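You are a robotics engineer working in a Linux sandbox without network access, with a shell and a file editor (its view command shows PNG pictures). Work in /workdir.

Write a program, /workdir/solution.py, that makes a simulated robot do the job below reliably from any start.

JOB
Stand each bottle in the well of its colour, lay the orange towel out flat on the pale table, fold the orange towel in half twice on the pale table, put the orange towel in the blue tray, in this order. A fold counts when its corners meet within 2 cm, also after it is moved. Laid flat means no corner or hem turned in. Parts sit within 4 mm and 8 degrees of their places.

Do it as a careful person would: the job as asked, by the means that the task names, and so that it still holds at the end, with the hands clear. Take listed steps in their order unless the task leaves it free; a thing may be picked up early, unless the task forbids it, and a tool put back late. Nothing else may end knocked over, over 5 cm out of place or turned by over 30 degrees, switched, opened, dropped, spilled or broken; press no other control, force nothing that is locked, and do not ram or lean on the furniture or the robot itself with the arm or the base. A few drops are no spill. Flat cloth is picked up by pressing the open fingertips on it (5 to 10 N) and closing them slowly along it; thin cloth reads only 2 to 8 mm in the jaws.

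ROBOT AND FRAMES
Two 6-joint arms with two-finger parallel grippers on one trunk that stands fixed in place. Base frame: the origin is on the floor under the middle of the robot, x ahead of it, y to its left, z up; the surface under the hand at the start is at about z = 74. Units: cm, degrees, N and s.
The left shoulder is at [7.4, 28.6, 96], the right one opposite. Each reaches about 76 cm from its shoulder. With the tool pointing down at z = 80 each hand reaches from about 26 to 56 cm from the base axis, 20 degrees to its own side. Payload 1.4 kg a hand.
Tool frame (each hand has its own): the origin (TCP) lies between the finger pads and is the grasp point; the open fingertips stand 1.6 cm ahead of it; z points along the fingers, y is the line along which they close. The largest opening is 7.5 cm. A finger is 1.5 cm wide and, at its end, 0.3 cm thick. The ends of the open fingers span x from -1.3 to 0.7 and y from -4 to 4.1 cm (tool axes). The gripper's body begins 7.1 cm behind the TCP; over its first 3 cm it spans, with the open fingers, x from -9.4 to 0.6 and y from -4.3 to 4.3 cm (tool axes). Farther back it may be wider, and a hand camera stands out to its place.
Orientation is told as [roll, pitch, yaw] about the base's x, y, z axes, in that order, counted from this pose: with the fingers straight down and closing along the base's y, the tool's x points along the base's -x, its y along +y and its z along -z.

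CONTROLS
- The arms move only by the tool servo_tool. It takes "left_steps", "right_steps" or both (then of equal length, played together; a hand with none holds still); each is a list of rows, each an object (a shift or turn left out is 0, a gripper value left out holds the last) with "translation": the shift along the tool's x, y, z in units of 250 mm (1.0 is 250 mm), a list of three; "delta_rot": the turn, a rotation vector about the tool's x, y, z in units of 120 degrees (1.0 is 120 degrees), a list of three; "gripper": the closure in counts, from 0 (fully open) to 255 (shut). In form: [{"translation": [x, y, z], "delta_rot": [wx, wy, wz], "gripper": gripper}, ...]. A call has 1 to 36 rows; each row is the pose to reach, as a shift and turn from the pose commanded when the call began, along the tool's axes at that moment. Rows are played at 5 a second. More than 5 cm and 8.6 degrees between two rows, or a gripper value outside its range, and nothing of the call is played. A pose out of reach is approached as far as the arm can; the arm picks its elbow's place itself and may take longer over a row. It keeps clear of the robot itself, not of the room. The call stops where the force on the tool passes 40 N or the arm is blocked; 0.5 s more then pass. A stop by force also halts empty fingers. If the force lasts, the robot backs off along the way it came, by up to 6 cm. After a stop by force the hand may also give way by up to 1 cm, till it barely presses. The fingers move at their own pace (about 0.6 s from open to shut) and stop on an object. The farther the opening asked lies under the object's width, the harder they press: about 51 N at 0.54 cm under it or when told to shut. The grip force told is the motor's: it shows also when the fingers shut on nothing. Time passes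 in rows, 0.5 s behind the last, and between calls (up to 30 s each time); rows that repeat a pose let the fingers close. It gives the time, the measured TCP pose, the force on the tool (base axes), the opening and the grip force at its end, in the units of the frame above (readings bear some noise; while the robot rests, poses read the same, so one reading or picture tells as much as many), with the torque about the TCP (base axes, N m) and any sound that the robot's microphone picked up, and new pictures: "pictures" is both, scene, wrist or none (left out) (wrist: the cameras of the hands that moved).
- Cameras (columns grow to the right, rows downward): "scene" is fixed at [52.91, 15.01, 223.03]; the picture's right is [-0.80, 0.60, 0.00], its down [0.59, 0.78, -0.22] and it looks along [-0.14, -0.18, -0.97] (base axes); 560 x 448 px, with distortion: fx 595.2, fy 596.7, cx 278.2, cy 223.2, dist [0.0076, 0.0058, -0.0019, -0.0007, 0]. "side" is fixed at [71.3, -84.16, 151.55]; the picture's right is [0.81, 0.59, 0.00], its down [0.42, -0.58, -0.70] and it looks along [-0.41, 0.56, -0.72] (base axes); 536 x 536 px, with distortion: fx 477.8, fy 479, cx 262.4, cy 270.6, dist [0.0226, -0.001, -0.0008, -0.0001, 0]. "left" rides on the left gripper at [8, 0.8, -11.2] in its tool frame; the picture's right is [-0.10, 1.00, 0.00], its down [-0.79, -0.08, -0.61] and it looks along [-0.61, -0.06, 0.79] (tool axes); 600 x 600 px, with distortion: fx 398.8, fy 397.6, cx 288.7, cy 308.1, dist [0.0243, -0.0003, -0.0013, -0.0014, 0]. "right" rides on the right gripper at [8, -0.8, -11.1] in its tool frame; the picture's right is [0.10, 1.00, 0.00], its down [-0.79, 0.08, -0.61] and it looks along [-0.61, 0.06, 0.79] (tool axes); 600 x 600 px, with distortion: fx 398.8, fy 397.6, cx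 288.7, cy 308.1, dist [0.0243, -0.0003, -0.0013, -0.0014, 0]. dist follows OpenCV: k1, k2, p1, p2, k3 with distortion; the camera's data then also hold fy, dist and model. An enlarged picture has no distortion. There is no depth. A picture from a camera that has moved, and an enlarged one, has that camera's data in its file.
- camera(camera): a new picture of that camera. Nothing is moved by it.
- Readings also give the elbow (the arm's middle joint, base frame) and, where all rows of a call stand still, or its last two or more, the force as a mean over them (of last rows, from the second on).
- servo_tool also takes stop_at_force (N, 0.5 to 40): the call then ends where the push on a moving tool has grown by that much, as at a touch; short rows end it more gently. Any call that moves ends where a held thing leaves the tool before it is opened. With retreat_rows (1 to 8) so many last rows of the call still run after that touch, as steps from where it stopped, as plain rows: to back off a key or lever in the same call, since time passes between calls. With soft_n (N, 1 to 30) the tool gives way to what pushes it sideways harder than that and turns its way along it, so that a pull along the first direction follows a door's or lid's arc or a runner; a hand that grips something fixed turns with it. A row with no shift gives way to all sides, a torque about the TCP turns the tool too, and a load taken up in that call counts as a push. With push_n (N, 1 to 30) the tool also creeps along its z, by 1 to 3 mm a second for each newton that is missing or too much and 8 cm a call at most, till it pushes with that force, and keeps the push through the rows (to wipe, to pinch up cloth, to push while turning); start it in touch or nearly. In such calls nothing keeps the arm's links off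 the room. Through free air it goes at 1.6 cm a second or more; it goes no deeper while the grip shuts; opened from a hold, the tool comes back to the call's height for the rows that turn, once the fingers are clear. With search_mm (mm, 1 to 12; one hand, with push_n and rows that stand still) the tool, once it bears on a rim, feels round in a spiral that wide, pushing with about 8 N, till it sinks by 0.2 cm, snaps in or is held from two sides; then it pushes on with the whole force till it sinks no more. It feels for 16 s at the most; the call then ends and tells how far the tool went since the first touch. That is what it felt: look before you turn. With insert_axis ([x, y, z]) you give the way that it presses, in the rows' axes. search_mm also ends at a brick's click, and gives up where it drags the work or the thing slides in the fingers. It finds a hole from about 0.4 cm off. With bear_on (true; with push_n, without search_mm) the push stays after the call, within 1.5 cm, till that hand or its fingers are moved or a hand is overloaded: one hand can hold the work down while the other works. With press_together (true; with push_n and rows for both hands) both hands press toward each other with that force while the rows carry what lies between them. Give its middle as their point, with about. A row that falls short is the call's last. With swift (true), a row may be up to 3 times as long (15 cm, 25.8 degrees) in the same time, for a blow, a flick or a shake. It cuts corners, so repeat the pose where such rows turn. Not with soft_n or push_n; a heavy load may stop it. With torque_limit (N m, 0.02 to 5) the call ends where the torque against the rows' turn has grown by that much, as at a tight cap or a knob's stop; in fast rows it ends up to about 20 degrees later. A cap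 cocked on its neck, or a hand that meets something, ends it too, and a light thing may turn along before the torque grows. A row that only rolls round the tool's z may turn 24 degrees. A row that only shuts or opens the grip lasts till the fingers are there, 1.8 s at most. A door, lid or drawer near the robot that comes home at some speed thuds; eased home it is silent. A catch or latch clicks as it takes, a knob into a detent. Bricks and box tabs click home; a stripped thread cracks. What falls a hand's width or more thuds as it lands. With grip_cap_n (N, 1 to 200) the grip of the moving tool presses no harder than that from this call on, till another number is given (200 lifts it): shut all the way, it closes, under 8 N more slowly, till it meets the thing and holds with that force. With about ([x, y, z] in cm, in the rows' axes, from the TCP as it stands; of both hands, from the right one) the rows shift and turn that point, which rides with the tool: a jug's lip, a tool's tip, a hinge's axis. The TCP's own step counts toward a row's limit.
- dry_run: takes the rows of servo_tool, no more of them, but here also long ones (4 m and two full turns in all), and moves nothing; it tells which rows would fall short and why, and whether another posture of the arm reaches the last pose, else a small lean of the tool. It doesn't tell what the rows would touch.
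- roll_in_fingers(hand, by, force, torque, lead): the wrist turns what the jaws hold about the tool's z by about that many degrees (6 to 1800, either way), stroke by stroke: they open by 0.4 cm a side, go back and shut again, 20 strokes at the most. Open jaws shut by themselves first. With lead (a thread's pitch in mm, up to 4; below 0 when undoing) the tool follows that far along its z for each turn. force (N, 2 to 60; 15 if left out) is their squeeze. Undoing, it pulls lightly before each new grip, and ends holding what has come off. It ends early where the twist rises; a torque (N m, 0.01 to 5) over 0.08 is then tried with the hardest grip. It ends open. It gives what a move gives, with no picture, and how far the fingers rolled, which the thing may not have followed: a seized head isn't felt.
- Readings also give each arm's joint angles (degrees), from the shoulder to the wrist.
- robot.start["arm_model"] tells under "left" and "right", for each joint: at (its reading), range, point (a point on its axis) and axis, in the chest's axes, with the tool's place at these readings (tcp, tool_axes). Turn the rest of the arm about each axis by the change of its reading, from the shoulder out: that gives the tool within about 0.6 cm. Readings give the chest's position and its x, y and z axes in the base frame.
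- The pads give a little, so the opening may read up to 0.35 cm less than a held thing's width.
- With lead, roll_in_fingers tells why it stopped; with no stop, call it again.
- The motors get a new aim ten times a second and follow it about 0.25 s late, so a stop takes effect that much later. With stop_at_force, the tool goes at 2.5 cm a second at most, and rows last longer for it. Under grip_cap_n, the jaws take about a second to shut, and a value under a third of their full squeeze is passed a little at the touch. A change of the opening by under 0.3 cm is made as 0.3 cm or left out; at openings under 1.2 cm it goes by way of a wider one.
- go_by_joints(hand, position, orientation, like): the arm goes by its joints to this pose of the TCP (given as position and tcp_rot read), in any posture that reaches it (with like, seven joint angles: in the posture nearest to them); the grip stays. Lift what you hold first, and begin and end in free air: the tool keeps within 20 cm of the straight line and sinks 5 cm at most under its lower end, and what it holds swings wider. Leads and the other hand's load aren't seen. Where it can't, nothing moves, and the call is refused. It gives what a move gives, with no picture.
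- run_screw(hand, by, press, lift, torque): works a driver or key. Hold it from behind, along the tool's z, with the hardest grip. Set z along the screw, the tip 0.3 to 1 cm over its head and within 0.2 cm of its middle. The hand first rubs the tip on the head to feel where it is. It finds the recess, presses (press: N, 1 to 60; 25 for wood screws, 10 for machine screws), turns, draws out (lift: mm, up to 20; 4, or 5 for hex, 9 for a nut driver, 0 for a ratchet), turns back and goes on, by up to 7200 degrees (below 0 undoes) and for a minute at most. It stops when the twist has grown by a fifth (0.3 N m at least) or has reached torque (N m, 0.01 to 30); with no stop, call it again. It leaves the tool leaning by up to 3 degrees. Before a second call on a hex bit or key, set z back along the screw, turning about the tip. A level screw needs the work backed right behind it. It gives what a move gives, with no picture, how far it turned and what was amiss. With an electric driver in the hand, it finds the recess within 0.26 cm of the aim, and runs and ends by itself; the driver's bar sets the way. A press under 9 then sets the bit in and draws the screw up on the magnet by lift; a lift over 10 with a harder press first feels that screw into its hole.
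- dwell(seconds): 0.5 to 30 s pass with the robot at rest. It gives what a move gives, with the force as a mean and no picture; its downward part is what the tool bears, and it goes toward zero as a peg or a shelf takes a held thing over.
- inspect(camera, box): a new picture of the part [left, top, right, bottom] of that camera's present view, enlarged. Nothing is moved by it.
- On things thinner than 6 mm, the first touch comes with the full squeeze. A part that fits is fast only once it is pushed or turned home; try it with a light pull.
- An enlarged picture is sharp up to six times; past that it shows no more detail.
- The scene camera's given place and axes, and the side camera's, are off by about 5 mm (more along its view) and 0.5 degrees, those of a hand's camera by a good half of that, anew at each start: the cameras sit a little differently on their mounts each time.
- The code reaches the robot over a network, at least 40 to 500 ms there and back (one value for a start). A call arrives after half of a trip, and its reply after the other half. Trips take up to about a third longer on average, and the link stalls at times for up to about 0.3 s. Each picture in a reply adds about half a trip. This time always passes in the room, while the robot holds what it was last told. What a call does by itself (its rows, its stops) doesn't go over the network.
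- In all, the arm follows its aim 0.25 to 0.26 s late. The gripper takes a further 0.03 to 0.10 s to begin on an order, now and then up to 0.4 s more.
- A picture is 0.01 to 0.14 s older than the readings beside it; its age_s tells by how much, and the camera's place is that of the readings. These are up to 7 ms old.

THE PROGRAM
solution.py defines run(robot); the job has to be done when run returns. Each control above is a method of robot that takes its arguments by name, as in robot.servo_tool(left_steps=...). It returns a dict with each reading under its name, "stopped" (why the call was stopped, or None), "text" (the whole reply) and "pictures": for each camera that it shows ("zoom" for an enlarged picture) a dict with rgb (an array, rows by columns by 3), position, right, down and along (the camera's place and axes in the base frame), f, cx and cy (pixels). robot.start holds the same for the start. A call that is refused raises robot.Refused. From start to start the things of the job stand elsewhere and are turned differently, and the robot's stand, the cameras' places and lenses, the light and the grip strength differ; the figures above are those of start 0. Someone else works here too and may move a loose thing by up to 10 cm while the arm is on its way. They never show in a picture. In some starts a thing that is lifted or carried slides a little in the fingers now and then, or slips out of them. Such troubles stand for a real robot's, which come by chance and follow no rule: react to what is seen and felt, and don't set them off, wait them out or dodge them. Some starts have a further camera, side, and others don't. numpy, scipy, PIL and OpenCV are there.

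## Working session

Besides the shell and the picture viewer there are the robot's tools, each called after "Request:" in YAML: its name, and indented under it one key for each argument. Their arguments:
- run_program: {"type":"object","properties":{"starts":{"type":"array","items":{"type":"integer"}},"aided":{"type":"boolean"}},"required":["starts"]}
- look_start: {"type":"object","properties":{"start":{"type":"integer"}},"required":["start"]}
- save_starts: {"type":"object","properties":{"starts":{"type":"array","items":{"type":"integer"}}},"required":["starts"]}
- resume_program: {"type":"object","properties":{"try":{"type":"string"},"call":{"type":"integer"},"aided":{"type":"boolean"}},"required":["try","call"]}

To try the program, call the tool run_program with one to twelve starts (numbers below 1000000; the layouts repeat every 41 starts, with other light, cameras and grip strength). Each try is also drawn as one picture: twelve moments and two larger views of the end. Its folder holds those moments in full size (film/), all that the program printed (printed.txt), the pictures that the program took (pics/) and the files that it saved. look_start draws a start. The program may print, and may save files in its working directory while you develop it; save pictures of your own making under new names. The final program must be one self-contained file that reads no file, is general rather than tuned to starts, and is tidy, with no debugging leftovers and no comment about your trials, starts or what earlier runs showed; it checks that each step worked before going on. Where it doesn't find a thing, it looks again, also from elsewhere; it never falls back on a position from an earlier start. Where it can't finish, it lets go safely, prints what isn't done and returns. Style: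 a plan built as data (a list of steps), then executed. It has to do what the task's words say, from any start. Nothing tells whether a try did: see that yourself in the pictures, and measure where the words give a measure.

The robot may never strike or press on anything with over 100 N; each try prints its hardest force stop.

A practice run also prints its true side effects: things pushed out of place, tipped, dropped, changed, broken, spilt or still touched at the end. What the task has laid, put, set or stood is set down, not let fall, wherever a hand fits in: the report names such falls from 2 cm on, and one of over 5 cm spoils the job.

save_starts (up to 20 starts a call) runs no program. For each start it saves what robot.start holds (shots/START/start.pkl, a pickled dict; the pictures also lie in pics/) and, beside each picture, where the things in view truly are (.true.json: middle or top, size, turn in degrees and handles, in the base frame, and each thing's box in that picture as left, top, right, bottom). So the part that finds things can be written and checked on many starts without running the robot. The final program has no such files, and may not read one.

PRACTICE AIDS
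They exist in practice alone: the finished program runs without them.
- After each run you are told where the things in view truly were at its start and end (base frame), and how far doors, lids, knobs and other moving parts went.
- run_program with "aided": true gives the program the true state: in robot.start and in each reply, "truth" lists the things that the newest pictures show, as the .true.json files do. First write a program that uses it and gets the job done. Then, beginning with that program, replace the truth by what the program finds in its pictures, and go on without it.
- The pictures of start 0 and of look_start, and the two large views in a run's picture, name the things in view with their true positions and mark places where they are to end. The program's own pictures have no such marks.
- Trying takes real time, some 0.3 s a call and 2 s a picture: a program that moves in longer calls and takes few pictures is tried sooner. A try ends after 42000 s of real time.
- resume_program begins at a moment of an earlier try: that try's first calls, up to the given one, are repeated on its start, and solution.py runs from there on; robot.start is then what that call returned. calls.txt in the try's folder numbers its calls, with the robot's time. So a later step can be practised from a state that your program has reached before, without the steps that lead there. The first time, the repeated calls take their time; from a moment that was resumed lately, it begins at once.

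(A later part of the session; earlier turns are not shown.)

```bash
cd /workdir; awk -F'[][ ]' '$2>=186 && $2<=204' runs/071_start5/log.txt | cut -c1-210; echo; awk -F'[][ ]' '$2>=296 && $2<=309' runs/071_start5/log.txt | cut -c1-210
```

```text
[186 316s]    mv l tip [ 22.28  28.31 143.76] err [ 0.07  0.   -0.16] 0.47 F [-0.8  0.7 -0.1] w 3.92   
[186 316s]   carry [('r', array([ 38.  ,  -8.53, 109.2 ]), array([15., -0.,  0.]))] 0.63
[186 316s]   carry [('r', array([ 38.  ,  -8.53, 141.  ]), array([15.,  0., 15.]))] 1.08
[187 321s]    mv r tip [ 38.1   -8.59 140.32] err [ 0.1  -0.06 -0.67] 0.63 F [1.1 1.1 1.6] w 0.28   
[187 321s] level pose left [38.1  -8.59 91.32] -60.0 72.0 0.0 0.19
[188 326s]    mv l tip [31.46  3.24 94.9 ] err [ 0.07  0.19 -0.03] 0.27 F [0.9 0.3 0.1] w 7.52   
[189 326s] lowest [  4.29   3.57 -50.43] 0.02 [ 0.64 -0.77 -0.04]
[189 326s]       TRUE [ 31.4 -12.9 100.5  43.6  -6.   89.4  37.1 -15.9 114.9  35.4  -8.3 140.5] top 141.2 open 0.13 gaps03,12,01,23 [ 6.1  11.84 14.02  7.79]
[189 326s] level pose left [42.4  -5.02 89.89] -90.0 72.0 0.0 0.76
[190 329s]    mv l tip [42.47  8.48 93.43] err [ 0.06  0.06 -0.07] 0.19 F [-2.5 -0.1 -0.1] w 7.52   
[191 329s] lowest [  5.6    2.04 -50.52] 0.01 [ 0.02 -1.    0.  ]
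[191 329s]       TRUE [ 31.9 -13.2 100.5  43.7  -5.   89.4  37.6 -15.9 114.9  35.4  -8.3 140.5] top 141.2 open 0.14 gaps03,12,01,23 [ 6.02 12.49 14.37  7.91]
[191 329s] level pose left [43.7  -6.55 91.7 ] -110.0 60.0 195.0 4.55
[192 335s]    mv l tip [46.46  0.71 88.67] err [0.11 0.07 0.35] 0.4 F [4.4 0.7 4. ] w 7.48   
[193 337s]    mv l tip [43.14 -8.11 90.52] err [-0.04 -0.02 -0.29] 0.26 F [-0.8  0.6 -1.1] w 7.52   
[194 339s]    mv l tip [43.19 -8.12 90.78] err [ 0.   -0.01 -0.05] 0.22 F [ 1.4 -0.4  0.3] w 0.12   
[195 341s]   carry [('l', array([38.  ,  3.25, 97.43]), array([-15.,  15., -45.])), ('r', array([ 38. , -21.5, 136. ]), array([ -0., -15.,  -0.]))] 0.92
[195 341s]   carry [('l', array([ 36.  ,   7.41, 116.72]), array([ -0., -15., -15.])), ('r', array([ 36.  , -38.41, 116.72]), array([-15., -15.,   0.]))] 0.81
[195 341s]   carry [('l', array([ 38. ,  -9.5, 136. ]), array([-15., -15., -30.])), ('r', array([ 38.  , -34.25,  97.43]), array([ 0., 15., 15.]))] 0.8
[196 346s]    mv l tip [ 38.13  -9.29 135.43] err [ 0.11  0.21 -0.54] 1.15 F [-1.4  2.2 -4.4] w 0.08   
[196 346s]    mv r tip [ 38.24 -34.71  97.99] err [ 0.22 -0.45  0.54] 1.11 F [1.1 0.3 1.5] w 0.24   
[196 346s]   carry [('l', array([ 24.5,  -3.5, 120.5]), array([  4., -14., -30.])), ('r', array([ 32. , -27.5,  83. ]), array([14.,  4., 15.]))] 0.54
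[197 349s]    mv l tip [ 24.44  -3.66 120.49] err [-0.05 -0.15 -0.02] 0.47 F [ 0.9  0.1 -1.3] w 0.08   
[197 349s]    mv r tip [ 32.38 -27.9   83.46] err [ 0.37 -0.4   0.46] 0.78 F [-0.8 -0.1  1.1] w 0.24   
[197 349s]   carry [('l', array([ 26. ,  -3.5, 119.5]), array([-15.,  -4., -15.])), ('r', array([ 32. , -27.5,  83. ]), array([0., 0., 0.]))] 0.21
[197 349s]   carry [('l', array([ 41. ,  -3.5, 112.5]), array([ -5., -14.,   0.])), ('r', array([ 32. , -27.5,  83. ]), array([0., 0., 0.]))] 0.13
[198 354s]    mv l tip [ 40.77  -3.48 112.17] err [-0.23  0.03 -0.32] 0.81 F [ 0.8 -1.5  1.5] w 0.08   
[198 354s]    mv r tip [ 32.54 -27.76  83.38] err [ 0.54 -0.27  0.39] 0.93 F [ 1.4 -0.6 -1.1] w 0.24   
[198 354s]   carry [('l', array([ 49. ,  -3.5, 103. ]), array([0., 0., 0.])), ('r', array([ 32. , -27.5,  83. ]), array([0., 0., 0.]))] 0.07
[198 354s]   carry [('l', array([56. , -3.5, 92. ]), array([0., 0., 0.])), ('r', array([ 32. , -27.5,  83. ]), array([0., 0., 0.]))] 0.05
[198 354s]   carry [('l', array([60. , -3.5, 80. ]), array([0., 0., 0.])), ('r', array([ 32. , -27.5,  83. ]), array([0., 0., 0.]))] 0.04
[199 358s]    mv l tip [60.06 -3.46 80.1 ] err [0.06 0.05 0.08] 0.28 F [-1.6 -0.1  0.7] w 0.08   
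[199 358s]    mv r tip [ 32.53 -27.76  83.38] err [ 0.53 -0.27  0.39] 0.93 F [ 0.5 -0.8 -0.3] w 0.24   
[200 360s]    mv l tip [61.4  -5.09 81.37] err [ 0.04  0.03 -0.01] 0.29 F [-4.2  3.   0.2] w 5.48   
[201 362s]    mv l tip [62.9  -5.05 85.32] err [ 0.03  0.06 -0.06] 0.41 F [ 4.3 -3.2 -0.2] w 5.48   
[202 363s]    mv l tip [62.83 -5.06 87.64] err [-0.04  0.05 -0.37] 0.28 F [-3.7  2.8 -0.8] w 5.48   
[203 363s] tip left [32.6  -7.58 75.4 ] -48 0.19
[204 366s]    mv l tip [30.63 -5.14 88.72] err [ 0.05  0.16 -0.2 ] 0.32 F [ 2.6 -3.4  1.1] w 6.16   

[296 591s]    mv l tip [29.33 -2.56 79.09] err [0.05 0.15 0.2 ] 1.09 F [ 0.5  0.7 -1. ] w 5.44   
[296 591s]    mv r tip [ 29.2  -27.93  78.62] err [-0.04  0.04 -0.32] 0.54 F [ 0.5 -0.5 -1.8] w 5.52   
[297 593s]    mv l tip [29.45 -2.62 88.15] err [0.16 0.12 0.16] 0.8 F [-0.3  0.5 -1.5] w 5.44   
[297 593s]    mv r tip [ 29.2  -27.89  87.73] err [-0.02  0.09 -0.27] 0.52 F [ 0.9 -1.2 -0.7] w 5.52   
[298 598s]    mv l tip [19.23  7.46 98.48] err [ 0.23 -0.03  0.46] 0.9 F [-0.3 -0.7 -0.8] w 5.44   
[298 598s]    mv r tip [  5.89 -55.96  97.57] err [-0.11  0.04 -0.46] 0.2 F [ 0.1  1.1 -1.9] w 5.52   
[299 598s] tray 0.13 [ 40.54 -48.62  74.  ] 4.63
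[300 598s] TOWEL area 678.14 at [ 43.07 -14.76] 0.08 sides [29.15 22.59 29.32 21.88] ragged 1.01 flaws [0.3, 6.9, 0.2, 0.7]
[300 598s]       TRUE [ 53.3 -29.6  74.3  52.8   0.2  74.6  53.5   0.8  75.3  54.5 -28.6  74.3] top 77.1 open 0.5 gaps03,12,01,23 [ 1.56  0.92 29.8  29.42]
[300 598s] LAY END      aL 0.7 aR 1.2 bL 0.6 bR 1.0 z [1.3 0.6 0.3 0.3] bottom [ 52.8   0.2  53.3 -29.6]
[300 598s] STEP turn the halved towel 1
[300 598s] slide ((-7.5, 10.5), (7.5, -10.5)) -92 1.17 {'left': (array([ 60.  , -32.08]), array([ 0. , -0.5])), 'right': (array([105.  ,  12.92]), array([0., 0.]))}
[301 606s]    mv l tip [35.39 -4.27 88.97] err [-0.17  0.02  0.06] 0.39 F [ 1.1 -1.8 -0.8] w 5.96   
[301 606s]    mv r tip [ 50.82 -25.35  89.24] err [ 0.23 -0.11  0.34] 0.77 F [ 1.5 -1.   1.3] w 6.04   
[302 608s]    mv l tip [35.47 -4.38 80.42] err [-0.09 -0.09  0.21] 0.52 F [ 0.4 -0.7  0.1] w 5.96   
[302 608s]    mv r tip [ 50.85 -25.43  80.49] err [ 0.27 -0.19  0.29] 0.72 F [-0.7 -0.3  0.8] w 6.04   
[303 610s]    mv l tip [36.31 -5.08 76.03] err [ 0.71 -0.76  0.77] 2.89 F [-1.6 -1.  11.4] w 5.96   
[303 610s]    mv r tip [ 50.78 -25.4   75.54] err [ 0.19 -0.16  0.34] 0.74 F [-1.8 -0.3  0.8] w 6.04   
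[304 616s]    mv l tip [51.77 -8.3  76.38] err [-0.48  0.07  1.18] 0.5 F [-3.4  2.   0. ] w 5.96 {'push_n': 2}  
[304 616s]    mv r tip [ 31.   -23.09  74.56] err [ 0.24 -0.44 -0.67] 1.16 F [ 2.  -2.1  4.4] w 6.0 {'push_n': 2}  
[305 617s]    mv l tip [51.77 -8.29 78.55] err [-0.01  0.02 -0.33] 0.03 F [ 0.6 -1.  -2.5] w 5.96   
[305 617s]    mv r tip [ 30.92 -22.89  76.89] err [-0.08  0.18 -0.15] 0.66 F [ 1.7  0.8 -1.6] w 6.04   
[306 619s]    mv l tip [48.79 -8.36 87.62] err [ 0.02 -0.04 -0.39] 0.39 F [ 0.4 -0.3 -0.8] w 5.96   
[306 619s]    mv r tip [ 30.95 -23.01  87.86] err [-0.04  0.07 -0.13] 0.83 F [-0.7  1.  -0.9] w 6.04   
[307 623s]    mv l tip [19.07  7.55 97.87] err [ 0.06  0.08 -0.16] 0.35 F [-0.6  2.3 -2.1] w 5.96   
[307 623s]    mv r tip [  5.55 -55.82  97.4 ] err [-0.43  0.15 -0.63] 1.62 F [ 0.1  2.  -1.9] w 6.04   
[308 623s] tray 0.14 [ 40.54 -48.61  74.  ] 4.65
[309 623s] TOWEL area 659.5 at [ 37.81 -14.39] 20.94 sides [20.59 28.99 22.87 29.16] ragged 1.23 flaws [4.3, 0.3, 0.1, 0.4]
[309 623s]       TRUE [ 26.6 -27.4  74.3  54.9 -18.7  74.4  55.6 -19.1  75.   27.9 -28.4  74.3] top 77.1 open 0.5 gaps03,12,01,23 [ 1.64  0.81 29.61 29.22]
[309 623s] STEP fold the towel in half again 1
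[309 623s] take corners inf {'left': (np.float64(108.0), array([ 0.29, -0.52, -0.8 ])), 'right': (np.float64(-68.0), array([ 0.1 ,  0.04, -0.99]))}
[309 623s] TROUBLE the towel's corners are out of reach
```

```bash
cd /workdir; grep -n "^ *19[0-3]\b" runs/071_start5/calls.txt | cut -c1-400; head -3 runs/071_start5/calls.txt | cut -c1-300; ls runs/071_start5/film runs/071_start5/pics | head -40; cat dev/fake.py | head -60
```

```text
190:190 329.0 s servo_tool
191:191 329.3 s camera
192:192 335.2 s servo_tool
193:193 337.0 s servo_tool
1 1.4 s servo_tool
2 4.6 s servo_tool
3 4.9 s inspect
runs/071_start5/film:
00_0s.png
01_43s.png
02_79s.png
03_133s.png
04_190s.png
05_297s.png
06_394s.png
07_529s.png
08_599s.png
09_631s.png
10_638s.png
11_661s.png

runs/071_start5/pics:
000_left.json
000_left.png
000_right.json
000_right.png
000_scene.json
000_scene.png
000_side.json
000_side.png
003_zoom.json
003_zoom.png
004_zoom.json
004_zoom.png
006_zoom.json
006_zoom.png
007_zoom.json
007_zoom.png
009_left.json
009_left.png
011_right.json
011_right.png
013_left.json
013_left.png
014_right.json
014_right.png
017_left.json
# offline stand-in for the robot: ideal servo, no physics
from sol import *
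import sol,pickle
from common import load
class Fake:
    class Refused(Exception): pass
    def __init__(s,start): s.start=load(start);s.r={k:v for k,v in s.start.items() if k!='pictures'};s.t=0;s.hold=0.5
    def dwell(s,seconds): s.t+=seconds;return dict(s.r,stopped=None,text="",time=s.t)
    def servo_tool(s,**k):
        for h in HANDS:
            st=k.get(h+'_steps')
            if not st: continue
            assert len(st)<=36
            p=np.array(s.r[h+'_position'],float);R=turn('xyz',s.r[h+'_tcp_rot'])@FINGERS_DOWN;lp,lR=p,R
            for row in st:
                q,Q=p+R@np.array(row['translation'])*25,R@turn_by(np.array(row['delta_rot'])*120)
                assert norm(q-lp)<5 and norm(turn_vector(lR.T@Q))<8.6,(norm(q-lp),norm(turn_vector(lR.T@Q)))
                j=inverse(h,Pose(q,Q));sl=np.minimum(j-JOINT_RANGE[:,0],JOINT_RANGE[:,1]-j).min();cl=clearance(h,Pose(q,Q),[],4.)
                if sl<-.5 or cl<-.2: print('  !!',h,q,j,'slack %.1f clear %.1f'%(sl,cl))
                lp,lR=q,Q
                if 'gripper' in row: s.r[h+'_grip_width']=max(s.hold,7.5*(1-row['gripper']/255))
            s.r[h+'_position']=lp;s.r[h+'_tcp_rot']=Rotation.from_matrix(lR@FINGERS_DOWN).as_euler('xyz',degrees=True);n=len(st)
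        s.t+=n/5+.5
        return dict(s.r,stopped=None,text='',time=s.t)
```

```bash
cd /workdir; cat > dev/h8.py <<'E'
import sys; sys.path.insert(0,'/workdir/dev')
from v import *
from sol import *
import sol,fake
np.set_printoptions(precision=1,suppress=True)
for r,s,n,goal,yaw,lean,roll in (('071_start5',5,191,[43.7,-6.55,91.7],-110,60,195),('071_start3',3,224,[38.98,2.51,89.69],-110,60,195)):
    V=views(r);v=[x for x in V if x.n==n][0]
    rig=Rig(fake.Fake(s));cal=pickle.load(open(f'/workdir/runs/{r}/cal.pkl','rb'))
    for h,a in rig.arms.items():
        a.errors=cal['errors'][h];a.told=a.read=a.command(v.tools[h]);a.opening=v.openings[h]
    room=Room()
    for x in V:
        if x.name=='scene' and x.n<n:
            try: room.holder=find_holder(x)
            except Trouble: pass
    room.bottles={c:room.over_well(c,-WELL_DEPTH) for c in COLOURS}
    R=attitude(yaw,lean)@turn_by(roll*UP);start=Pose(np.array(goal)-9*heading(yaw)-2.5*UP,R)
    ob=room.obstacles()
    way=route(rig,'left',start,ob+[hanging_room(rig,'right')])
    rows=rig.commands({'left':way},23)['left'];P=stacked([rig.arms['left'].truly(p) for p in rows])
    print(r,room.holder.pose.p,len(rows));print(clearance('left',P,ob,7.5));print(P.p[::3])
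E
python3 dev/h8.py
```

```text
071_start5 [47.4 16.5 77.7] 24
[6.3 6.8 7.2 6.6 6.1 5.7 5.3 5.  4.8 4.7 4.6 4.5 4.3 4.3 4.  3.4 2.9 2.5 2.2 2.  1.8 1.7 1.7 1.4]
[[42.5  9.8 93.6]
 [42.6  9.2 92.8]
 [42.7  8.3 92.4]
 [43.   7.4 92.2]
 [43.4  6.3 91.9]
 [44.1  5.2 91.7]
 [45.1  3.9 91. ]
 [46.1  2.7 90. ]]
071_start3 [40.  25.5 77.7] 27
[ 4.7  5.3  6.4  6.5  6.   5.8  6.1  6.7  7.6  8.4  9.6 10.7  9.6  8.4  7.2  6.2  5.4  5.2  5.2  4.8  3.9  2.8  2.   1.2  0.7  0.4  0.3]
[[43.5 10.9 91.7]
 [40.9 13.  91.3]
 [39.3 15.9 92.3]
 [38.2 18.7 94.1]
 [37.4 19.7 94.7]
 [37.1 17.  92. ]
 [37.5 14.7 90.2]
 [38.2 12.5 88.8]
 [40.5 11.6 87.8]]
```

```bash
cd /workdir; cat > dev/h9.py <<'E'
import sys; sys.path.insert(0,'/workdir/dev')
from v import *
from sol import *
import sol
np.set_printoptions(precision=2,suppress=True,linewidth=200,floatmode='fixed',sign=' ')
def held_fit(view,tool,bottle,colour,holder):
    region=np.vstack([circle(BOTTLE_RADIUS+1.5,z) for z in (-1.5,BOTTLE_HEIGHT+1.5)])
    mask=bottle_mask(view,colour,holder,placed(bottle,region))
    pad=joined(tool,Pose(PAD,np.eye(3)))
    inner=View(view.rgb,view.K,joined(inverted(pad),view.pose))
    hid=dark(view)&~mask | (norm(tint(view))<-1)
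    mis,ch=fit_outline(inner,mask,local(pad,placed(bottle,BOTTLE)),Pose(np.zeros(3),np.eye(3)),np.array(SP),hid)
    return mis,joined(joined(pad,ch),joined(inverted(pad),bottle)),mask,ch
SP=[.5,.12,.7,1.5,3,0]
out=[];ims=[]
for d in sorted(glob.glob('/workdir/runs/071*')):
    r=os.path.basename(d);holder=None;L=open(d+'/log.txt').read()
    import re
    ns=[int(m) for m in re.findall(r'\[(\d+) \d+s\] holder fit',L)]
    al={int(m[0]):m[1] for m in re.findall(r'\[(\d+) \d+s\] aligned (.*)',L)}
    for v in views(r):
        if v.name=='scene':
            if v.n in ns:
                try: holder=find_holder(v)
                except Trouble: pass
            continue
        if not(2.3<v.openings[v.name]<3.2) or holder is None or not any(0<k-v.n<4 for k in al) or v.n+2 in ns: continue
        tool=v.tools[v.name];th=v.truth['white bottle holder']
        colour=max(COLOURS,key=lambda c:v.truth[c+' treatment bottle']['centre'][2]);tb=v.truth[colour+' treatment bottle']
        guess=Pose(placed(tool,PAD)-4.4*UP,np.eye(3))
        try: holder=fit_holder(v,holder);mis,b,mask,ch=held_fit(v,tool,guess,colour,holder)
        except Trouble as e: print(r,v.n,e);continue
        true=(np.array(tb['centre'])-np.array(th['centre'])-[0,0,1.4])
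        hy=th['yaw'] if abs(wrapped(th['yaw']-bearing(holder.pose.R[:,0])))<90 else th['yaw']+180
        true=true@turn('z',hy);conv=lambda p:(p@holder.pose.R.T)@tool.R
        e0,e1=conv(local(holder.pose,placed(guess,4*UP))-true),conv(local(holder.pose,placed(b,4*UP))-true)
        print(r,v.n,colour.ljust(6),'mis %.2f'%mis,'nominal',e0,'fit',e1,'tilt',tb['tilt'],'%.1f'%np.degrees(np.arccos(b.R[2,2])),ch.p);out.append((e0,e1))
out=np.array(out);print(out.mean(0),out.std(0))
E
python3 dev/h9.py
```

```text
071_start1 34 red    mis 0.01 nominal [-0.00  0.04 -0.07] fit [ 0.42 -0.01 -0.58] tilt 0 1.7 [ 0.43 -0.06 -0.51]
071_start1 50 yellow mis 0.04 nominal [-0.04  0.26 -0.15] fit [ 0.21  0.13 -0.23] tilt 0 1.8 [ 0.25 -0.13 -0.08]
071_start1 67 blue   mis 0.01 nominal [ 0.22  0.07 -0.12] fit [ 0.45 -0.01 -0.92] tilt 0 2.7 [ 0.24 -0.10 -0.80]
071_start1 107 purple mis 0.05 nominal [-0.76  0.26  0.57] fit [ 0.30  0.19 -0.67] tilt 1 4.7 [ 1.09 -0.05 -1.24]
071_start1 149 green  mis 0.01 nominal [ 0.06  0.03 -0.16] fit [ 0.33 -0.09 -0.65] tilt 2 1.3 [ 0.28 -0.12 -0.49]
071_start10 33 red    mis 0.05 nominal [ 0.05  0.12  0.03] fit [ 0.28 -0.02 -0.41] tilt 0 0.6 [ 0.23 -0.14 -0.44]
071_start10 50 blue   mis 0.01 nominal [-0.09  0.15 -0.01] fit [ 0.22  0.11 -0.31] tilt 0 1.1 [ 0.31 -0.03 -0.30]
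071_start10 67 green  mis 0.03 nominal [-0.06  0.06  0.09] fit [ 0.08  0.04 -0.24] tilt 1 1.0 [ 0.14 -0.02 -0.33]
071_start10 108 purple mis 0.04 nominal [-0.31  0.09 -0.10] fit [ 0.24  0.06 -0.46] tilt 0 2.4 [ 0.56 -0.02 -0.35]
071_start10 147 yellow mis 0.02 nominal [-0.15  0.08  0.32] fit [ 0.23  0.08 -0.27] tilt 0 1.3 [ 0.38 -0.00 -0.59]
071_start11 34 red    mis 0.06 nominal [-0.38 -0.04  0.38] fit [ 0.01  0.01 -0.13] tilt 0 2.1 [ 0.40  0.04 -0.51]
071_start11 50 purple mis 0.02 nominal [-0.31  0.05  0.02] fit [ 0.35  0.10 -0.39] tilt 1 2.4 [ 0.67  0.05 -0.40]
071_start11 67 yellow mis 0.05 nominal [-0.16  0.07 -0.07] fit [ 0.23  0.12 -0.33] tilt 0 2.8 [ 0.41  0.04 -0.27]
071_start11 83 blue   mis 0.03 nominal [ 0.06  0.05  0.22] fit [ 0.40  0.10 -0.44] tilt 1 2.1 [ 0.35  0.04 -0.66]
071_start11 99 green  mis 0.04 nominal [ 0.04  0.11  0.23] fit [ 0.28  0.13 -0.32] tilt 1 1.6 [ 0.25  0.02 -0.55]
071_start12 34 purple mis 0.02 nominal [-0.12 -0.02 -0.08] fit [ 0.19 -0.05 -0.22] tilt 0 1.4 [ 0.32 -0.02 -0.14]
071_start12 50 yellow mis 0.03 nominal [-0.26  0.01  0.10] fit [ 0.35  0.02 -0.49] tilt 0 3.4 [ 0.64  0.01 -0.59]
071_start12 67 green  mis 0.02 nominal [-0.02  0.13 -0.12] fit [ 0.20  0.09 -0.24] tilt 1 1.6 [ 0.23 -0.03 -0.11]
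071_start12 142 blue   mis 0.02 nominal [-0.36  0.10  0.53] fit [ 0.08  0.10  0.06] tilt 0 4.2 [ 0.47 -0.00 -0.48]
071_start12 183 red    mis 0.01 nominal [-0.02 -0.01  0.12] fit [ 0.36 -0.01 -5.46] tilt 1 0.9 [ 0.38 -0.01 -5.58]
071_start13 33 red    mis 0.03 nominal [ 0.04  0.15 -0.26] fit [ 0.11  0.02 -0.30] tilt 0 1.6 [ 0.08 -0.13 -0.05]
071_start13 50 yellow mis 0.06 nominal [ 0.10  0.09 -0.10] fit [ 0.58 -0.05 -0.84] tilt 0 4.1 [ 0.51 -0.14 -0.74]
071_start13 66 green  mis 0.03 nominal [-0.02  0.22 -0.13] fit [ 0.34  0.11 -0.27] tilt 1 2.4 [ 0.38 -0.11 -0.14]
071_start13 107 purple mis 0.00 nominal [-0.31  0.15  0.66] fit [ 0.44  0.07 -0.63] tilt 1 0.7 [ 0.75 -0.08 -1.29]
071_start13 147 blue   mis 0.03 nominal [-0.39  0.20  0.59] fit [ 0.43  0.15 -0.52] tilt 1 3.9 [ 0.84 -0.04 -1.11]
071_start2 34 red    mis 0.03 nominal [-0.13  0.19 -0.19] fit [ 0.14  0.10 -0.31] tilt 0 1.4 [ 0.27 -0.08 -0.12]
071_start2 50 yellow mis 0.04 nominal [-0.72  0.04  0.83] fit [ 0.23  0.09 -0.36] tilt 1 5.1 [ 0.98  0.04 -1.19]
071_start2 72 green  mis 0.01 nominal [-0.33  0.03 -0.36] fit [ 0.05  0.05 -0.22] tilt 1 2.1 [ 0.38 -0.00  0.13]
071_start2 114 purple mis 0.05 nominal [-0.21  0.12  0.29] fit [ 0.38  0.10 -0.50] tilt 1 0.4 [ 0.59 -0.02 -0.79]
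071_start2 146 yellow mis 0.13 nominal [ 0.06  0.10  0.11] fit [ 0.01  0.16 -0.48] tilt 5 11.5 [ 0.02  0.03 -0.59]
071_start2 195 blue   mis 0.00 nominal [ 0.16  0.11  0.07] fit [ 0.63  0.04 -1.22] tilt 0 0.4 [ 0.47 -0.06 -1.29]
071_start3 43 purple mis 0.01 nominal [-0.16  0.00  0.21] fit [ 0.12 -0.05 -0.22] tilt 0 1.0 [ 0.28 -0.05 -0.42]
071_start3 60 yellow mis 0.04 nominal [-0.05  0.04  0.29] fit [ 0.08  0.01 -0.19] tilt 0 0.4 [ 0.13 -0.02 -0.48]
071_start3 76 green  mis 0.02 nominal [-0.08 -0.05  0.24] fit [ 0.18 -0.09 -0.46] tilt 1 2.5 [ 0.28 -0.06 -0.69]
071_start3 148 blue   mis 0.00 nominal [-0.15 -0.11  0.32] fit [ 0.28 -0.17 -0.67] tilt 1 0.4 [ 0.43 -0.07 -0.99]
071_start3 172 red    mis 0.02 nominal [-0.06  0.00  0.17] fit [ 0.45  0.02 -5.98] tilt 0 1.1 [ 0.50  0.02 -6.15]
071_start4 33 red    mis 0.04 nominal [-0.16 -0.01 -0.10] fit [ 0.24 -0.07 -0.83] tilt 0 1.5 [ 0.41 -0.07 -0.73]
071_start4 49 blue   mis 0.02 nominal [-0.18  0.09  0.14] fit [ 0.17  0.09 -0.31] tilt 0 1.1 [ 0.36 -0.01 -0.45]
071_start4 65 green  mis 0.04 nominal [-0.02 -0.01  0.13] fit [ 0.36 -0.00 -0.37] tilt 0 4.5 [ 0.41  0.01 -0.49]
071_start4 107 purple mis 0.04 nominal [-0.46 -0.08  0.41] fit [-0.03 -0.12 -0.03] tilt 2 1.1 [ 0.43 -0.03 -0.44]
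071_start4 125 green  mis 0.04 nominal [ 0.09  0.00  0.16] fit [ 0.64  0.05 -0.68] tilt 2 6.7 [ 0.60  0.04 -0.83]
071_start4 166 yellow mis 0.02 nominal [-0.10 -0.00  0.28] fit [ 0.11 -0.02 -0.21] tilt 0 3.0 [ 0.22 -0.03 -0.49]
071_start5 33 blue   mis 0.04 nominal [ 0.21  0.04 -0.20] fit [ 0.30  0.11 -0.46] tilt 0 3.3 [ 0.11  0.05 -0.26]
071_start5 49 green  mis 0.01 nominal [ 0.18  0.03  0.10] fit [ 0.41  0.07 -0.74] tilt 1 2.0 [ 0.25  0.04 -0.84]
071_start5 89 red    mis 0.02 nominal [ 0.10 -0.16 -0.04] fit [ 0.19 -0.13 -0.59] tilt 1 1.3 [ 0.09  0.03 -0.55]
071_start5 118 purple mis 0.00 nominal [-0.07 -0.02  0.42] fit [ 0.00  0.02 -0.10] tilt 1 0.3 [ 0.07  0.04 -0.52]
071_start5 158 yellow mis 0.04 nominal [ 0.14 -0.03  0.24] fit [ 0.26 -0.03 -0.81] tilt 0 0.8 [ 0.12 -0.00 -1.05]
071_start6 34 red    mis 0.04 nominal [ 0.05  0.02 -0.04] fit [ 0.54  0.04 -0.48] tilt 1 3.5 [ 0.52  0.02 -0.45]
071_start6 50 purple mis 0.01 nominal [ 0.05  0.07  0.05] fit [ 0.19  0.10 -0.36] tilt 1 3.2 [ 0.15  0.01 -0.40]
071_start6 75 green  mis 0.04 nominal [-0.05  0.08  0.01] fit [ 0.00  0.02  0.00] tilt 0 0.8 [ 0.06 -0.05 -0.01]
071_start6 107 yellow mis 0.04 nominal [ 0.25  0.10  0.38] fit [ 0.19  0.02 -0.22] tilt 1 3.2 [-0.04 -0.08 -0.60]
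071_start6 124 red    mis 0.04 nominal [-0.11  0.05  0.15] fit [ 0.43  0.06 -0.41] tilt 1 5.6 [ 0.58  0.01 -0.56]
071_start6 163 blue   mis 0.00 nominal [ 0.14  0.10  0.04] fit [ 0.52  0.06 -0.95] tilt 0 0.3 [ 0.38 -0.05 -1.00]
071_start6 180 green  mis 0.02 nominal [ 0.27  0.05  0.05] fit [-0.09 -0.00 -1.19] tilt 1 1.2 [-0.35 -0.05 -1.24]
071_start7 37 green  mis 0.01 nominal [ 0.06  0.11 -0.04] fit [ 0.17  0.11 -0.85] tilt 1 1.5 [ 0.11  0.01 -0.80]
071_start7 53 red    mis 0.03 nominal [-0.08 -0.07 -0.23] fit [ 0.13 -0.12 -0.15] tilt 0 1.0 [ 0.22 -0.05  0.08]
071_start7 69 purple mis 0.04 nominal [-0.11  0.02 -0.15] fit [ 0.53  0.07 -0.78] tilt 1 4.3 [ 0.68  0.05 -0.62]
071_start7 128 blue   mis 0.01 nominal [-0.19 -0.00  0.08] fit [ 0.75  0.16 -2.12] tilt 1 0.8 [ 0.93  0.16 -2.19]
071_start7 167 yellow mis 0.03 nominal [-0.52  0.07  0.43] fit [ 0.03  0.03 -0.27] tilt 1 0.3 [ 0.56 -0.04 -0.70]
071_start9 34 purple mis 0.03 nominal [ 0.00  0.21 -1.35] fit [ 0.53  0.02 -1.05] tilt 0 2.1 [ 0.54 -0.19  0.30]
071_start9 52 yellow mis 0.02 nominal [-0.24  0.10 -0.10] fit [ 0.25 -0.01 -0.39] tilt 0 2.1 [ 0.51 -0.10 -0.29]
071_start9 68 blue   mis 0.04 nominal [ 0.08  0.12 -0.03] fit [ 1.06  0.00 -1.24] tilt 1 6.2 [ 1.01 -0.10 -1.20]
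071_start9 84 green  mis 0.02 nominal [-0.16  0.11  0.06] fit [ 0.52 -0.06 -0.61] tilt 1 3.5 [ 0.70 -0.16 -0.67]
071_start9 123 red    mis 0.07 nominal [ 0.12  0.23  0.17] fit [ 0.35  0.02 -0.23] tilt 1 5.5 [ 0.27 -0.20 -0.41]
[[-0.09  0.06  0.09]
 [ 0.29  0.03 -0.66]] [[ 0.21  0.08  0.30]
 [ 0.20  0.08  0.98]]
```

```bash
cd /workdir; cat > dev/h10.py <<'E'
import sys,re; sys.path.insert(0,'/workdir/dev')
from v import *
from sol import *
import sol
np.set_printoptions(precision=2,suppress=True,linewidth=200,floatmode='fixed',sign=' ')
def col(view,colour,k):
    hue, tolerance, least = HUES[colour];t=tint(view)
    return (abs(wrapped(bearing(t) - hue)) < tolerance) & (norm(t) > k*least)
res={}
for d in sorted(glob.glob('/workdir/runs/071*')+glob.glob('/workdir/runs/03[01]*')):
    r=os.path.basename(d);L=open(d+'/log.txt').read()
    ns=[int(m) for m in re.findall(r'\[(\d+) \d+s\] holder fit',L)];room=Room();k=0
    for v in views(r):
        if v.name!='scene' or v.n not in ns: continue
        k+=1
        if k>8: break
        try: room.holder=find_holder(v)
        except Trouble: continue
        if k==1:
            b=find_board(v,room.holder);tb=v.truth.get('small project board');th=v.truth.get('white bottle holder')
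            if tb and th: print(r,'board err',(b.p-room.holder.pose.p-np.array(tb['centre'])+th['centre'])[:2],'%.0f'%((bearing(b.R[:,0])-tb['yaw']+90)%180-90),'holder %.0f'%((bearing(room.holder.pose.R[:,0])-th['yaw']+90)%180-90))
        for c in COLOURS:
            t=v.truth.get(c+' treatment bottle')
            if not t: continue
            seated=abs(t['centre'][2]-79.4)<.15
            top = placed(room.over_well(c, -WELL_DEPTH), np.vstack([circle(1, 6.1), circle(0.6, 7.5)]))
            res.setdefault((c,seated),[]).append([sample(col(v,c,f), v.pixel(top)).mean() for f in (1,.7,.5)])
for k in sorted(res):
    a=np.array(res[k]);print(k,len(a),'min',a.min(0),'p10',np.percentile(a,10,axis=0),'p90',np.percentile(a,90,axis=0),'max',a.max(0))
E
python3 dev/h10.py
```

```text
071_start1 board err [ 0.07 -0.13] -1 holder -0
071_start10 board err [-1.00  0.00] 0 holder 1
071_start11 board err [ 0.01 -0.05] 1 holder 1
071_start12 board err [-0.80  0.00] 0 holder -1
071_start13 board err [ 0.00 -0.10] 1 holder 0
071_start2 board err [ 3.80  4.50] 86 holder -2
071_start3 board err [ 0.46 -0.23] 2 holder 2
071_start4 board err [ 0.20 -0.07] 0 holder -1
071_start5 board err [ 0.30  0.10] -1 holder -2
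071_start6 board err [ 1.80 -3.80] 87 holder -0
071_start7 board err [ 0.50 -0.20] -3 holder -1
071_start9 board err [ 0.20  0.03] 0 holder 1
('blue', False) 23 min [ 0.00  0.00  0.00] p10 [ 0.00  0.00  0.00] p90 [ 0.33  0.39  0.45] max [ 0.36  0.41  0.46]
('blue', True) 20 min [ 0.98  0.98  0.98] p10 [ 0.98  0.99  0.99] p90 [ 1.00  1.00  1.00] max [ 1.00  1.00  1.00]
('green', False) 16 min [ 0.00  0.00  0.00] p10 [ 0.00  0.00  0.00] p90 [ 0.19  0.25  0.27] max [ 0.23  0.50  0.60]
('green', True) 27 min [ 0.98  0.98  0.98] p10 [ 1.00  1.00  1.00] p90 [ 1.00  1.00  1.00] max [ 1.00  1.00  1.00]
('purple', False) 15 min [ 0.00  0.00  0.00] p10 [ 0.00  0.00  0.00] p90 [ 0.33  0.36  0.40] max [ 0.37  0.42  0.42]
('purple', True) 28 min [ 0.96  0.96  0.96] p10 [ 0.97  1.00  1.00] p90 [ 1.00  1.00  1.00] max [ 1.00  1.00  1.00]
('red', False) 22 min [ 0.00  0.00  0.00] p10 [ 0.00  0.03  0.05] p90 [ 0.24  0.35  0.37] max [ 0.37  0.38  0.41]
('red', True) 21 min [ 0.38  0.63  0.98] p10 [ 0.38  0.66  1.00] p90 [ 1.00  1.00  1.00] max [ 1.00  1.00  1.00]
('yellow', False) 18 min [ 0.00  0.00  0.00] p10 [ 0.00  0.00  0.00] p90 [ 0.35  0.37  0.40] max [ 0.38  0.40  0.44]
('yellow', True) 25 min [ 0.95  0.99  0.99] p10 [ 0.99  1.00  1.00] p90 [ 1.00  1.00  1.00] max [ 1.00  1.00  1.00]
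```

```bash
cd /workdir; python3 - <<'E'
import sys; sys.path.insert(0,'/workdir/dev')
from common import *
for s in sorted(map(int,os.listdir('shots'))):
    T=truth(s);b=T.get('small project board');h=T.get('white bottle holder')
    if b and h: print(s,b['centre'][:2],b['yaw']%180,h['centre'],h['yaw']%180, end=' | ' if s%2==0 else '\n')
E
```

```text
0 [34.1, 22.2] 92.0 [39.1, 22.4, 76.3] 92.0 | 1 [37.7, 20.8] 85.0 [42.2, 18.8, 76.3] 99.0
2 [39.7, 21.2] 94.0 [46.1, 17.3, 76.3] 84.0 | 3 [35.2, 15.5] 82.0 [40.6, 24.0, 76.3] 102.0
4 [39.4, 22.0] 92.0 [44.4, 22.1, 76.3] 92.0 | 5 [38.2, 22.9] 91.0 [46.7, 17.2, 76.3] 84.0
6 [40.7, 32.0] 93.0 [46.3, 24.2, 76.3] 96.0 | 7 [37.8, 23.1] 93.0 [42.7, 35.1, 76.3] 74.0
8 [37.0, 21.6] 84.0 [43.4, 14.4, 76.3] 81.0 | 9 [34.9, 16.5] 92.0 [39.9, 16.7, 76.3] 92.0
10 [40.3, 24.2] 90.0 [45.3, 24.2, 76.3] 90.0 | 11 [37.6, 19.1] 93.0 [42.6, 19.4, 76.3] 93.0
12 [39.7, 19.2] 88.0 [44.7, 19.0, 76.3] 88.0 | 13 [38.4, 20.5] 89.0 [43.4, 20.4, 76.3] 89.0
14 [37.6, 20.1] 93.0 [42.6, 20.4, 76.3] 93.0 | 15 [39.8, 23.6] 97.0 [42.5, 35.0, 76.3] 80.0
16 [39.5, 28.2] 84.0 [44.4, 27.6, 76.3] 84.0 | 17 [32.6, 30.0] 82.0 [37.5, 29.3, 76.3] 82.0
18 [32.7, 17.7] 92.0 [35.8, 23.0, 76.3] 87.0 | 19 [37.3, 33.3] 96.0 [39.9, 35.4, 76.3] 110.0
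20 [34.4, 27.4] 83.0 [41.0, 15.8, 76.3] 75.0 | 21 [38.0, 25.3] 92.0 [41.9, 33.9, 76.3] 103.0
22 [37.1, 20.6] 90.0 [39.7, 33.8, 76.3] 101.0 | 23 [37.8, 14.7] 86.0 [44.9, 12.0, 76.3] 101.0
24 [38.8, 22.9] 87.0 [45.7, 13.1, 76.3] 102.0 | 25 [34.8, 26.1] 92.0 [39.8, 26.2, 76.3] 92.0
26 [33.1, 20.0] 93.0 [38.1, 20.2, 76.3] 93.0 | 27 [37.5, 32.0] 90.0 [44.4, 26.0, 76.3] 100.0
28 [37.8, 25.6] 89.0 [45.5, 28.4, 76.3] 77.0 | 29 [37.5, 32.0] 90.0 [39.5, 19.3, 76.3] 83.0
```

```bash
cd /workdir; grep -n "TROUBLE\|MISHAP\|BARRED" runs/071_start12/log.txt | sed -n 7,16p | cut -c1-200; n=$(grep -m1 "blocked" runs/071_start12/log.txt | sed 's/^\[\([0-9]*\).*/\1/'); awk -F'[][ ]' -v n=$n '$2>=n-7 && $2<=n+12' runs/071_start12/log.txt | cut -c1-230
```

```text
233:[171 287s] TROUBLE the red bottle is not where it was
364:[252 466s] MISHAP no tip of the towel is in reach
401:[270 516s] MISHAP no tip of the towel is in reach
422:[280 550s] MISHAP stopped in row 36 (right hand): the arm was blocked; the commanded pose is now the measured one
423:[280 550s] TROUBLE stopped in row 36 (right hand): the arm was blocked; the commanded pose is now the measured one
431:[284 560s] TROUBLE the orange towel is not in sight
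435:[286 562s] TROUBLE the orange towel is not in sight
439:[288 564s] TROUBLE the orange towel is not in sight
447:[294 578s] TROUBLE the right hand holds no cloth
463:[304 596s] TROUBLE the right hand holds no cloth
[273 527s] lowest [  4.21  -2.29 -50.94] 0.02 [ 0.48  0.88 -0.07]
[273 527s]       TRUE [ 39.2  -1.8 115.5  35.8  -9.4 141.4  33.   -5.6 101.7  46.1  -6.3  90. ] top 141.4 open 0.13 gaps03,12,01,23 [ 8.24  4.72  8.33 13.12]
[273 527s] level pose right [ 43.13 -10.04  90.14] 20.0 59.0 0.0 2.18
[274 531s]    mv r tip [ 30.36 -14.51  93.6 ] err [-0.    0.16  0.21] 0.7 F [0.6 0.9 0.6] w 7.51   
[275 531s] lowest [  7.48   3.79 -51.38] 0.05 [ 0.87  0.49 -0.1 ]
[275 531s]       TRUE [ 39.   -1.8 115.5  35.8  -9.4 141.4  32.6  -7.  101.8  45.7  -4.5  90. ] top 141.4 open 0.13 gaps03,12,01,23 [ 7.22  4.    8.25 13.34]
[275 531s] level pose right [46.4  -3.97 91.6 ] -30.0 74.0 195.0 3.0
[276 536s]    mv r tip [39.79  0.07 88.7 ] err [-0.14  0.27  0.13] 0.38 F [-0.5  1.6 -0.8] w 7.51   
[277 538s]    mv r tip [47.88 -4.6  91.19] err [-0.1   0.26  0.11] 0.19 F [ 0.7  2.6 -0.9] w 7.51   
[278 539s]    mv r tip [47.85 -4.57 91.28] err [-0.14  0.29  0.21] 0.38 F [0.1 1.1 0. ] w 0.22   
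[279 541s]   carry [('l', array([ 39.18,  -7.56, 136.  ]), array([ -2., -30., -15.])), ('r', array([ 37.42, -32.72,  96.68]), array([-18., -44., -75.]))] 1.85
[279 541s]   carry [('l', array([ 38.4 ,   9.89, 116.34]), array([ 13., -31., -15.])), ('r', array([ 35.14, -36.71, 116.34]), array([-31., -13.,  15.]))] 3.34
[279 541s]   carry [('l', array([40.1 ,  5.63, 96.68]), array([ -0.,   0., -15.])), ('r', array([ 38.34, -19.53, 136.  ]), array([ -1., -15.,  15.]))] 0.47
[280 550s]    mv l tip [ 37.29  -5.48 128.04] err [ -1.29 -11.78   8.41] 42.69 F [-2.9 -5.   1.4] w 0.25  stopped in row 36 (right hand): the arm was blocked; the commanded pose is now the measured one ['the right forearm leant on
[280 550s]    mv r tip [ 32.65 -36.73 111.63] err [-2.39 -0.74 -1.32] 11.43 F [1.6 3.2 4.7] w 0.22  stopped in row 36 (right hand): the arm was blocked; the commanded pose is now the measured one ['the right forearm leant on somet
[280 550s] MISHAP stopped in row 36 (right hand): the arm was blocked; the commanded pose is now the measured one
[280 550s] TROUBLE stopped in row 36 (right hand): the arm was blocked; the commanded pose is now the measured one
[280 550s]   carry [('l', array([ 50.42,  -0.92, 112.88]), array([ 2., 15.,  0.])), ('r', array([ 45.78, -32.17,  96.47]), array([0., 0., 0.]))] 0.32
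[280 550s]   carry [('l', array([56.04,  1.03, 77.5 ]), array([19., 27., 30.])), ('r', array([ 51.41, -30.22,  61.09]), array([ -15., -104.,    0.]))] inf
[282 557s]    mv l tip [ 38.15  -3.01 125.49] err [ 0.83  2.26 -2.44] 9.82 F [-0.8  0.3 -0.5] w 4.99   ['the right forearm leant on something, up to 14 N', 'stops so far: 1']
[282 557s]    mv r tip [ 33.13 -36.31 111.78] err [0.45 0.39 0.16] 3.09 F [-0.7  1.1 -0.6] w 5.04   ['the right forearm leant on something, up to 14 N', 'stops so far: 1']
[283 560s]    mv l tip [18.87  7.84 97.82] err [-0.14  0.33 -0.21] 0.86 F [ 0.  -0.7 -0.4] w 4.99   ['stops so far: 1']
[283 560s]    mv r tip [ 23.15 -49.73  97.97] err [ 0.43  0.18 -0.06] 0.48 F [ 0.5 -0.5  0. ] w 5.04   ['stops so far: 1']
[284 560s] tray 0.1 [ 34.35 -48.83  74.  ] 159.2
[284 560s] TROUBLE the orange towel is not in sight
[285 562s]    mv l tip [18.87  7.85 97.82] err [-0.14  0.33 -0.21] 0.86 F [ 0.4 -0.5  1.1] w 4.99   ['stops so far: 1']
[285 562s]    mv r tip [ 23.14 -49.73  97.96] err [-0.   -0.01 -0.01] 0.1 F [ 0.2  0.4 -0.2] w 5.04   ['stops so far: 1']
[286 562s] tray 0.1 [ 34.34 -48.83  74.  ] 159.23
[286 562s] TROUBLE the orange towel is not in sight
[287 564s]    mv l tip [18.9   7.89 97.79] err [-0.09  0.38 -0.24] 0.85 F [-0.4 -0.7  0.8] w 4.99   ['stops so far: 1']
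[287 564s]    mv r tip [ 23.13 -49.73  97.96] err [ 0.   -0.01 -0.01] 0.12 F [-0.3 -0.9  0.1] w 5.04   ['stops so far: 1']
[288 564s] tray 0.1 [ 34.34 -48.83  74.  ] 159.23
[288 564s] TROUBLE the orange towel is not in sight
[288 564s] STEP lay the towel out flat 2
[288 564s] tip right [ 50.25 -28.82  75.4 ] 75 0.0
[289 568s]    mv r tip [ 49.37 -32.07  88.83] err [-0.06 -0.3  -0.09] 0.33 F [-2.4  0.1  0.1] w 6.25   ['stops so far: 1']
[290 569s]    mv r tip [ 49.59 -31.86  80.14] err [ 0.16 -0.08  0.17] 0.2 F [-1.9 -1.   0.6] w 6.25   ['stops so far: 1']
[291 571s]    mv r tip [ 49.53 -31.82  74.9 ] err [ 0.1  -0.05 -0.07] 0.22 F [-1.  -0.1  0.6] w 6.25   ['stops so far: 1']
[292 574s]    mv r tip [ 49.64 -30.64  73.82] err [-0.45 -1.76 -0.71] 4.21 F [-2.8 -6.   7.7] w 0.0 {'push_n': 6, 'insert_axis': [0.0, -0.13917310096006544, 0.9902680687415704]}  ['stops so far: 1']
```

```bash
cd /workdir; python3 dev/f8.py 071 | cut -c1-420; awk -F'[][ ]' '$2>=354 && $2<=363' runs/071_start6/log.txt | cut -c1-200
```

```text
071_start1 span25.5 SHAKE1034 DRAW_1343 FLAT@398s
071_start10 span25.4 SHAKE1015 DRAW_1347 FLAT@388s
071_start11 span23.4 SHAKE964 DRAW_1344 FLAT@287s
071_start12 ! ! ! ! ! ! ! ! ! ! ! ! ! ! ! ! ! ! ! ! ! ! ! ! ! ! ! ! ! ! ! ! ! ! ! ! ! ! !
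071_start13 ! span26.4 SHAKE1088 DRAW_1334 FLAT@400s
071_start2 ! ! ! ! ! ! ! ! ! ! ! ! ! ! ! ! ! ! ! ! ! ! ! !
071_start3 ! ! ! ! span26.4 SHAKE1026 span25.4 SHAKE958 ! span23.6 SHAKE988
071_start4 span26.4 SHAKE1118 DRAW_1345 FLAT@385s
071_start5 span26.4 SHAKE1100 DRAW_1330 FLAT@451s ! ! ! ! ! ! ! !
071_start6 ! span26.4 SHAKE990 ! DRAW_1347 FLAT@459s
071_start7 ! ! ! span26.2 SHAKE1077 DRAW_1285 SHAKE1048 DRAW_1346 FLAT@528s
071_start9 ! ! ! ! ! ! ! !
[354 612s]    mv l tip [28.95 -0.08 79.66] err [ 0.09 -0.22 -0.16] 0.23 F [0.  0.2 1.5] w 6.66   ['stops so far: 1, the hardest at 43 N']
[354 612s]    mv r tip [ 28.3  -15.53  80.  ] err [ 0.29 -0.21 -0.12] 0.36 F [0.  0.8 1.3] w 6.7   ['stops so far: 1, the hardest at 43 N']
[355 612s] confirm left 2.5 73 0
[355 612s] confirm left -2.5 73 0
[356 612s] confirm right 2.5 73 0
[356 612s] confirm right -2.5 73 0
[357 613s]    mv l tip [28.94  0.21 74.76] err [ 0.09  0.07 -0.07] 0.25 F [-1.  -0.6  5.4] w 6.66   ['stops so far: 1, the hardest at 43 N']
[357 613s]    mv r tip [ 30.11 -14.92  76.53] err [1.91 0.33 1.43] 9.42 F [-6.9 -0.8 26.3] w 6.72   ['stops so far: 1, the hardest at 43 N']
[358 617s]    mv l tip [32.05  0.23 74.61] err [-0.12  0.24  0.15] 0.53 F [-4.9  4.  11.3] w 1.04 {'push_n': 6, 'insert_axis': [0.1038565392198645, -0.11320321376790674, 0.9881289650920524]}  ['stops 
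[359 621s]    mv r tip [ 31.07 -14.91  75.06] err [-0.29  0.48  0.26] 3.68 F [-4.3  1.4  5.8] w 0.76 {'push_n': 6, 'insert_axis': [-0.5840068838595637, -0.11320321376790674, 0.803816516375012]}  ['sto
[360 622s]    mv l tip [32.28  0.14 77.59] err [ 0.23 -0.08 -0.56] 0.29 F [ 0.8 -0.8 -0.9] w 1.0   ['stops so far: 1, the hardest at 43 N']
[360 622s]    mv r tip [ 31.54 -15.5   77.62] err [ 0.45 -0.54 -0.92] 0.35 F [ 0.5  0.9 -0.9] w 0.72   ['stops so far: 1, the hardest at 43 N']
[360 622s] layers [1.0, 0.72] [array([ 4.45, -2.7 ,  0.66]), array([4.24, 3.47, 1.06])]
[360 622s]   carry [('l', array([34.05,  0.24, 80.  ]), array([0., 0., 0.])), ('r', array([ 33.05, -15.19,  80.  ]), array([0., 0., 0.]))] 0.26
[360 622s]   carry [('l', array([38.04, -0.02, 82.5 ]), array([0., 0., 0.])), ('r', array([ 37.04, -15.45,  82.5 ]), array([0., 0., 0.]))] 0.28
[361 623s]    mv l tip [38.1   0.03 82.7 ] err [0.06 0.04 0.21] 0.24 F [-4.1  2.8 -0.2] w 1.0   ['stops so far: 1, the hardest at 43 N']
[361 623s]    mv r tip [ 36.96 -15.67  82.66] err [-0.06 -0.23  0.16] 0.24 F [-1.4 -0.4  0.3] w 0.72   ['stops so far: 1, the hardest at 43 N']
[362 623s] far edge [-0.15  0.05  0.  ] 1.44
[362 623s]   carry [('l', array([42.42, -0.68, 84.5 ]), array([0., 0., 0.])), ('r', array([ 42.3 , -16.15,  84.5 ]), array([0., 0., 0.]))] 0.33
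[362 623s]   carry [('l', array([47.42, -0.72, 82.5 ]), array([0., 0., 0.])), ('r', array([ 47.3 , -16.18,  82.5 ]), array([0., 0., 0.]))] 0.31
[362 623s]   carry [('l', array([50.42, -0.75, 78.5 ]), array([ -0., -15.,   0.])), ('r', array([ 50.3 , -16.21,  78.5 ]), array([0., 0., 0.]))] 0.42
[363 626s]    mv l tip [50.2  -0.95 78.42] err [-0.2  -0.22 -0.08] 0.52 F [ 3.2 -3.2 -1. ] w 0.96   ['stops so far: 1, the hardest at 43 N']
[363 626s]    mv r tip [ 50.19 -16.26  78.64] err [-0.08 -0.03  0.15] 0.8 F [-2.4  0.2  1.8] w 0.7   ['stops so far: 1, the hardest at 43 N']
[363 626s]   carry [('l', array([52.42, -0.76, 77.2 ]), array([ -0., -15.,   0.])), ('r', array([ 52.3 , -16.22,  77.2 ]), array([0., 0., 0.]))] 0.31
```

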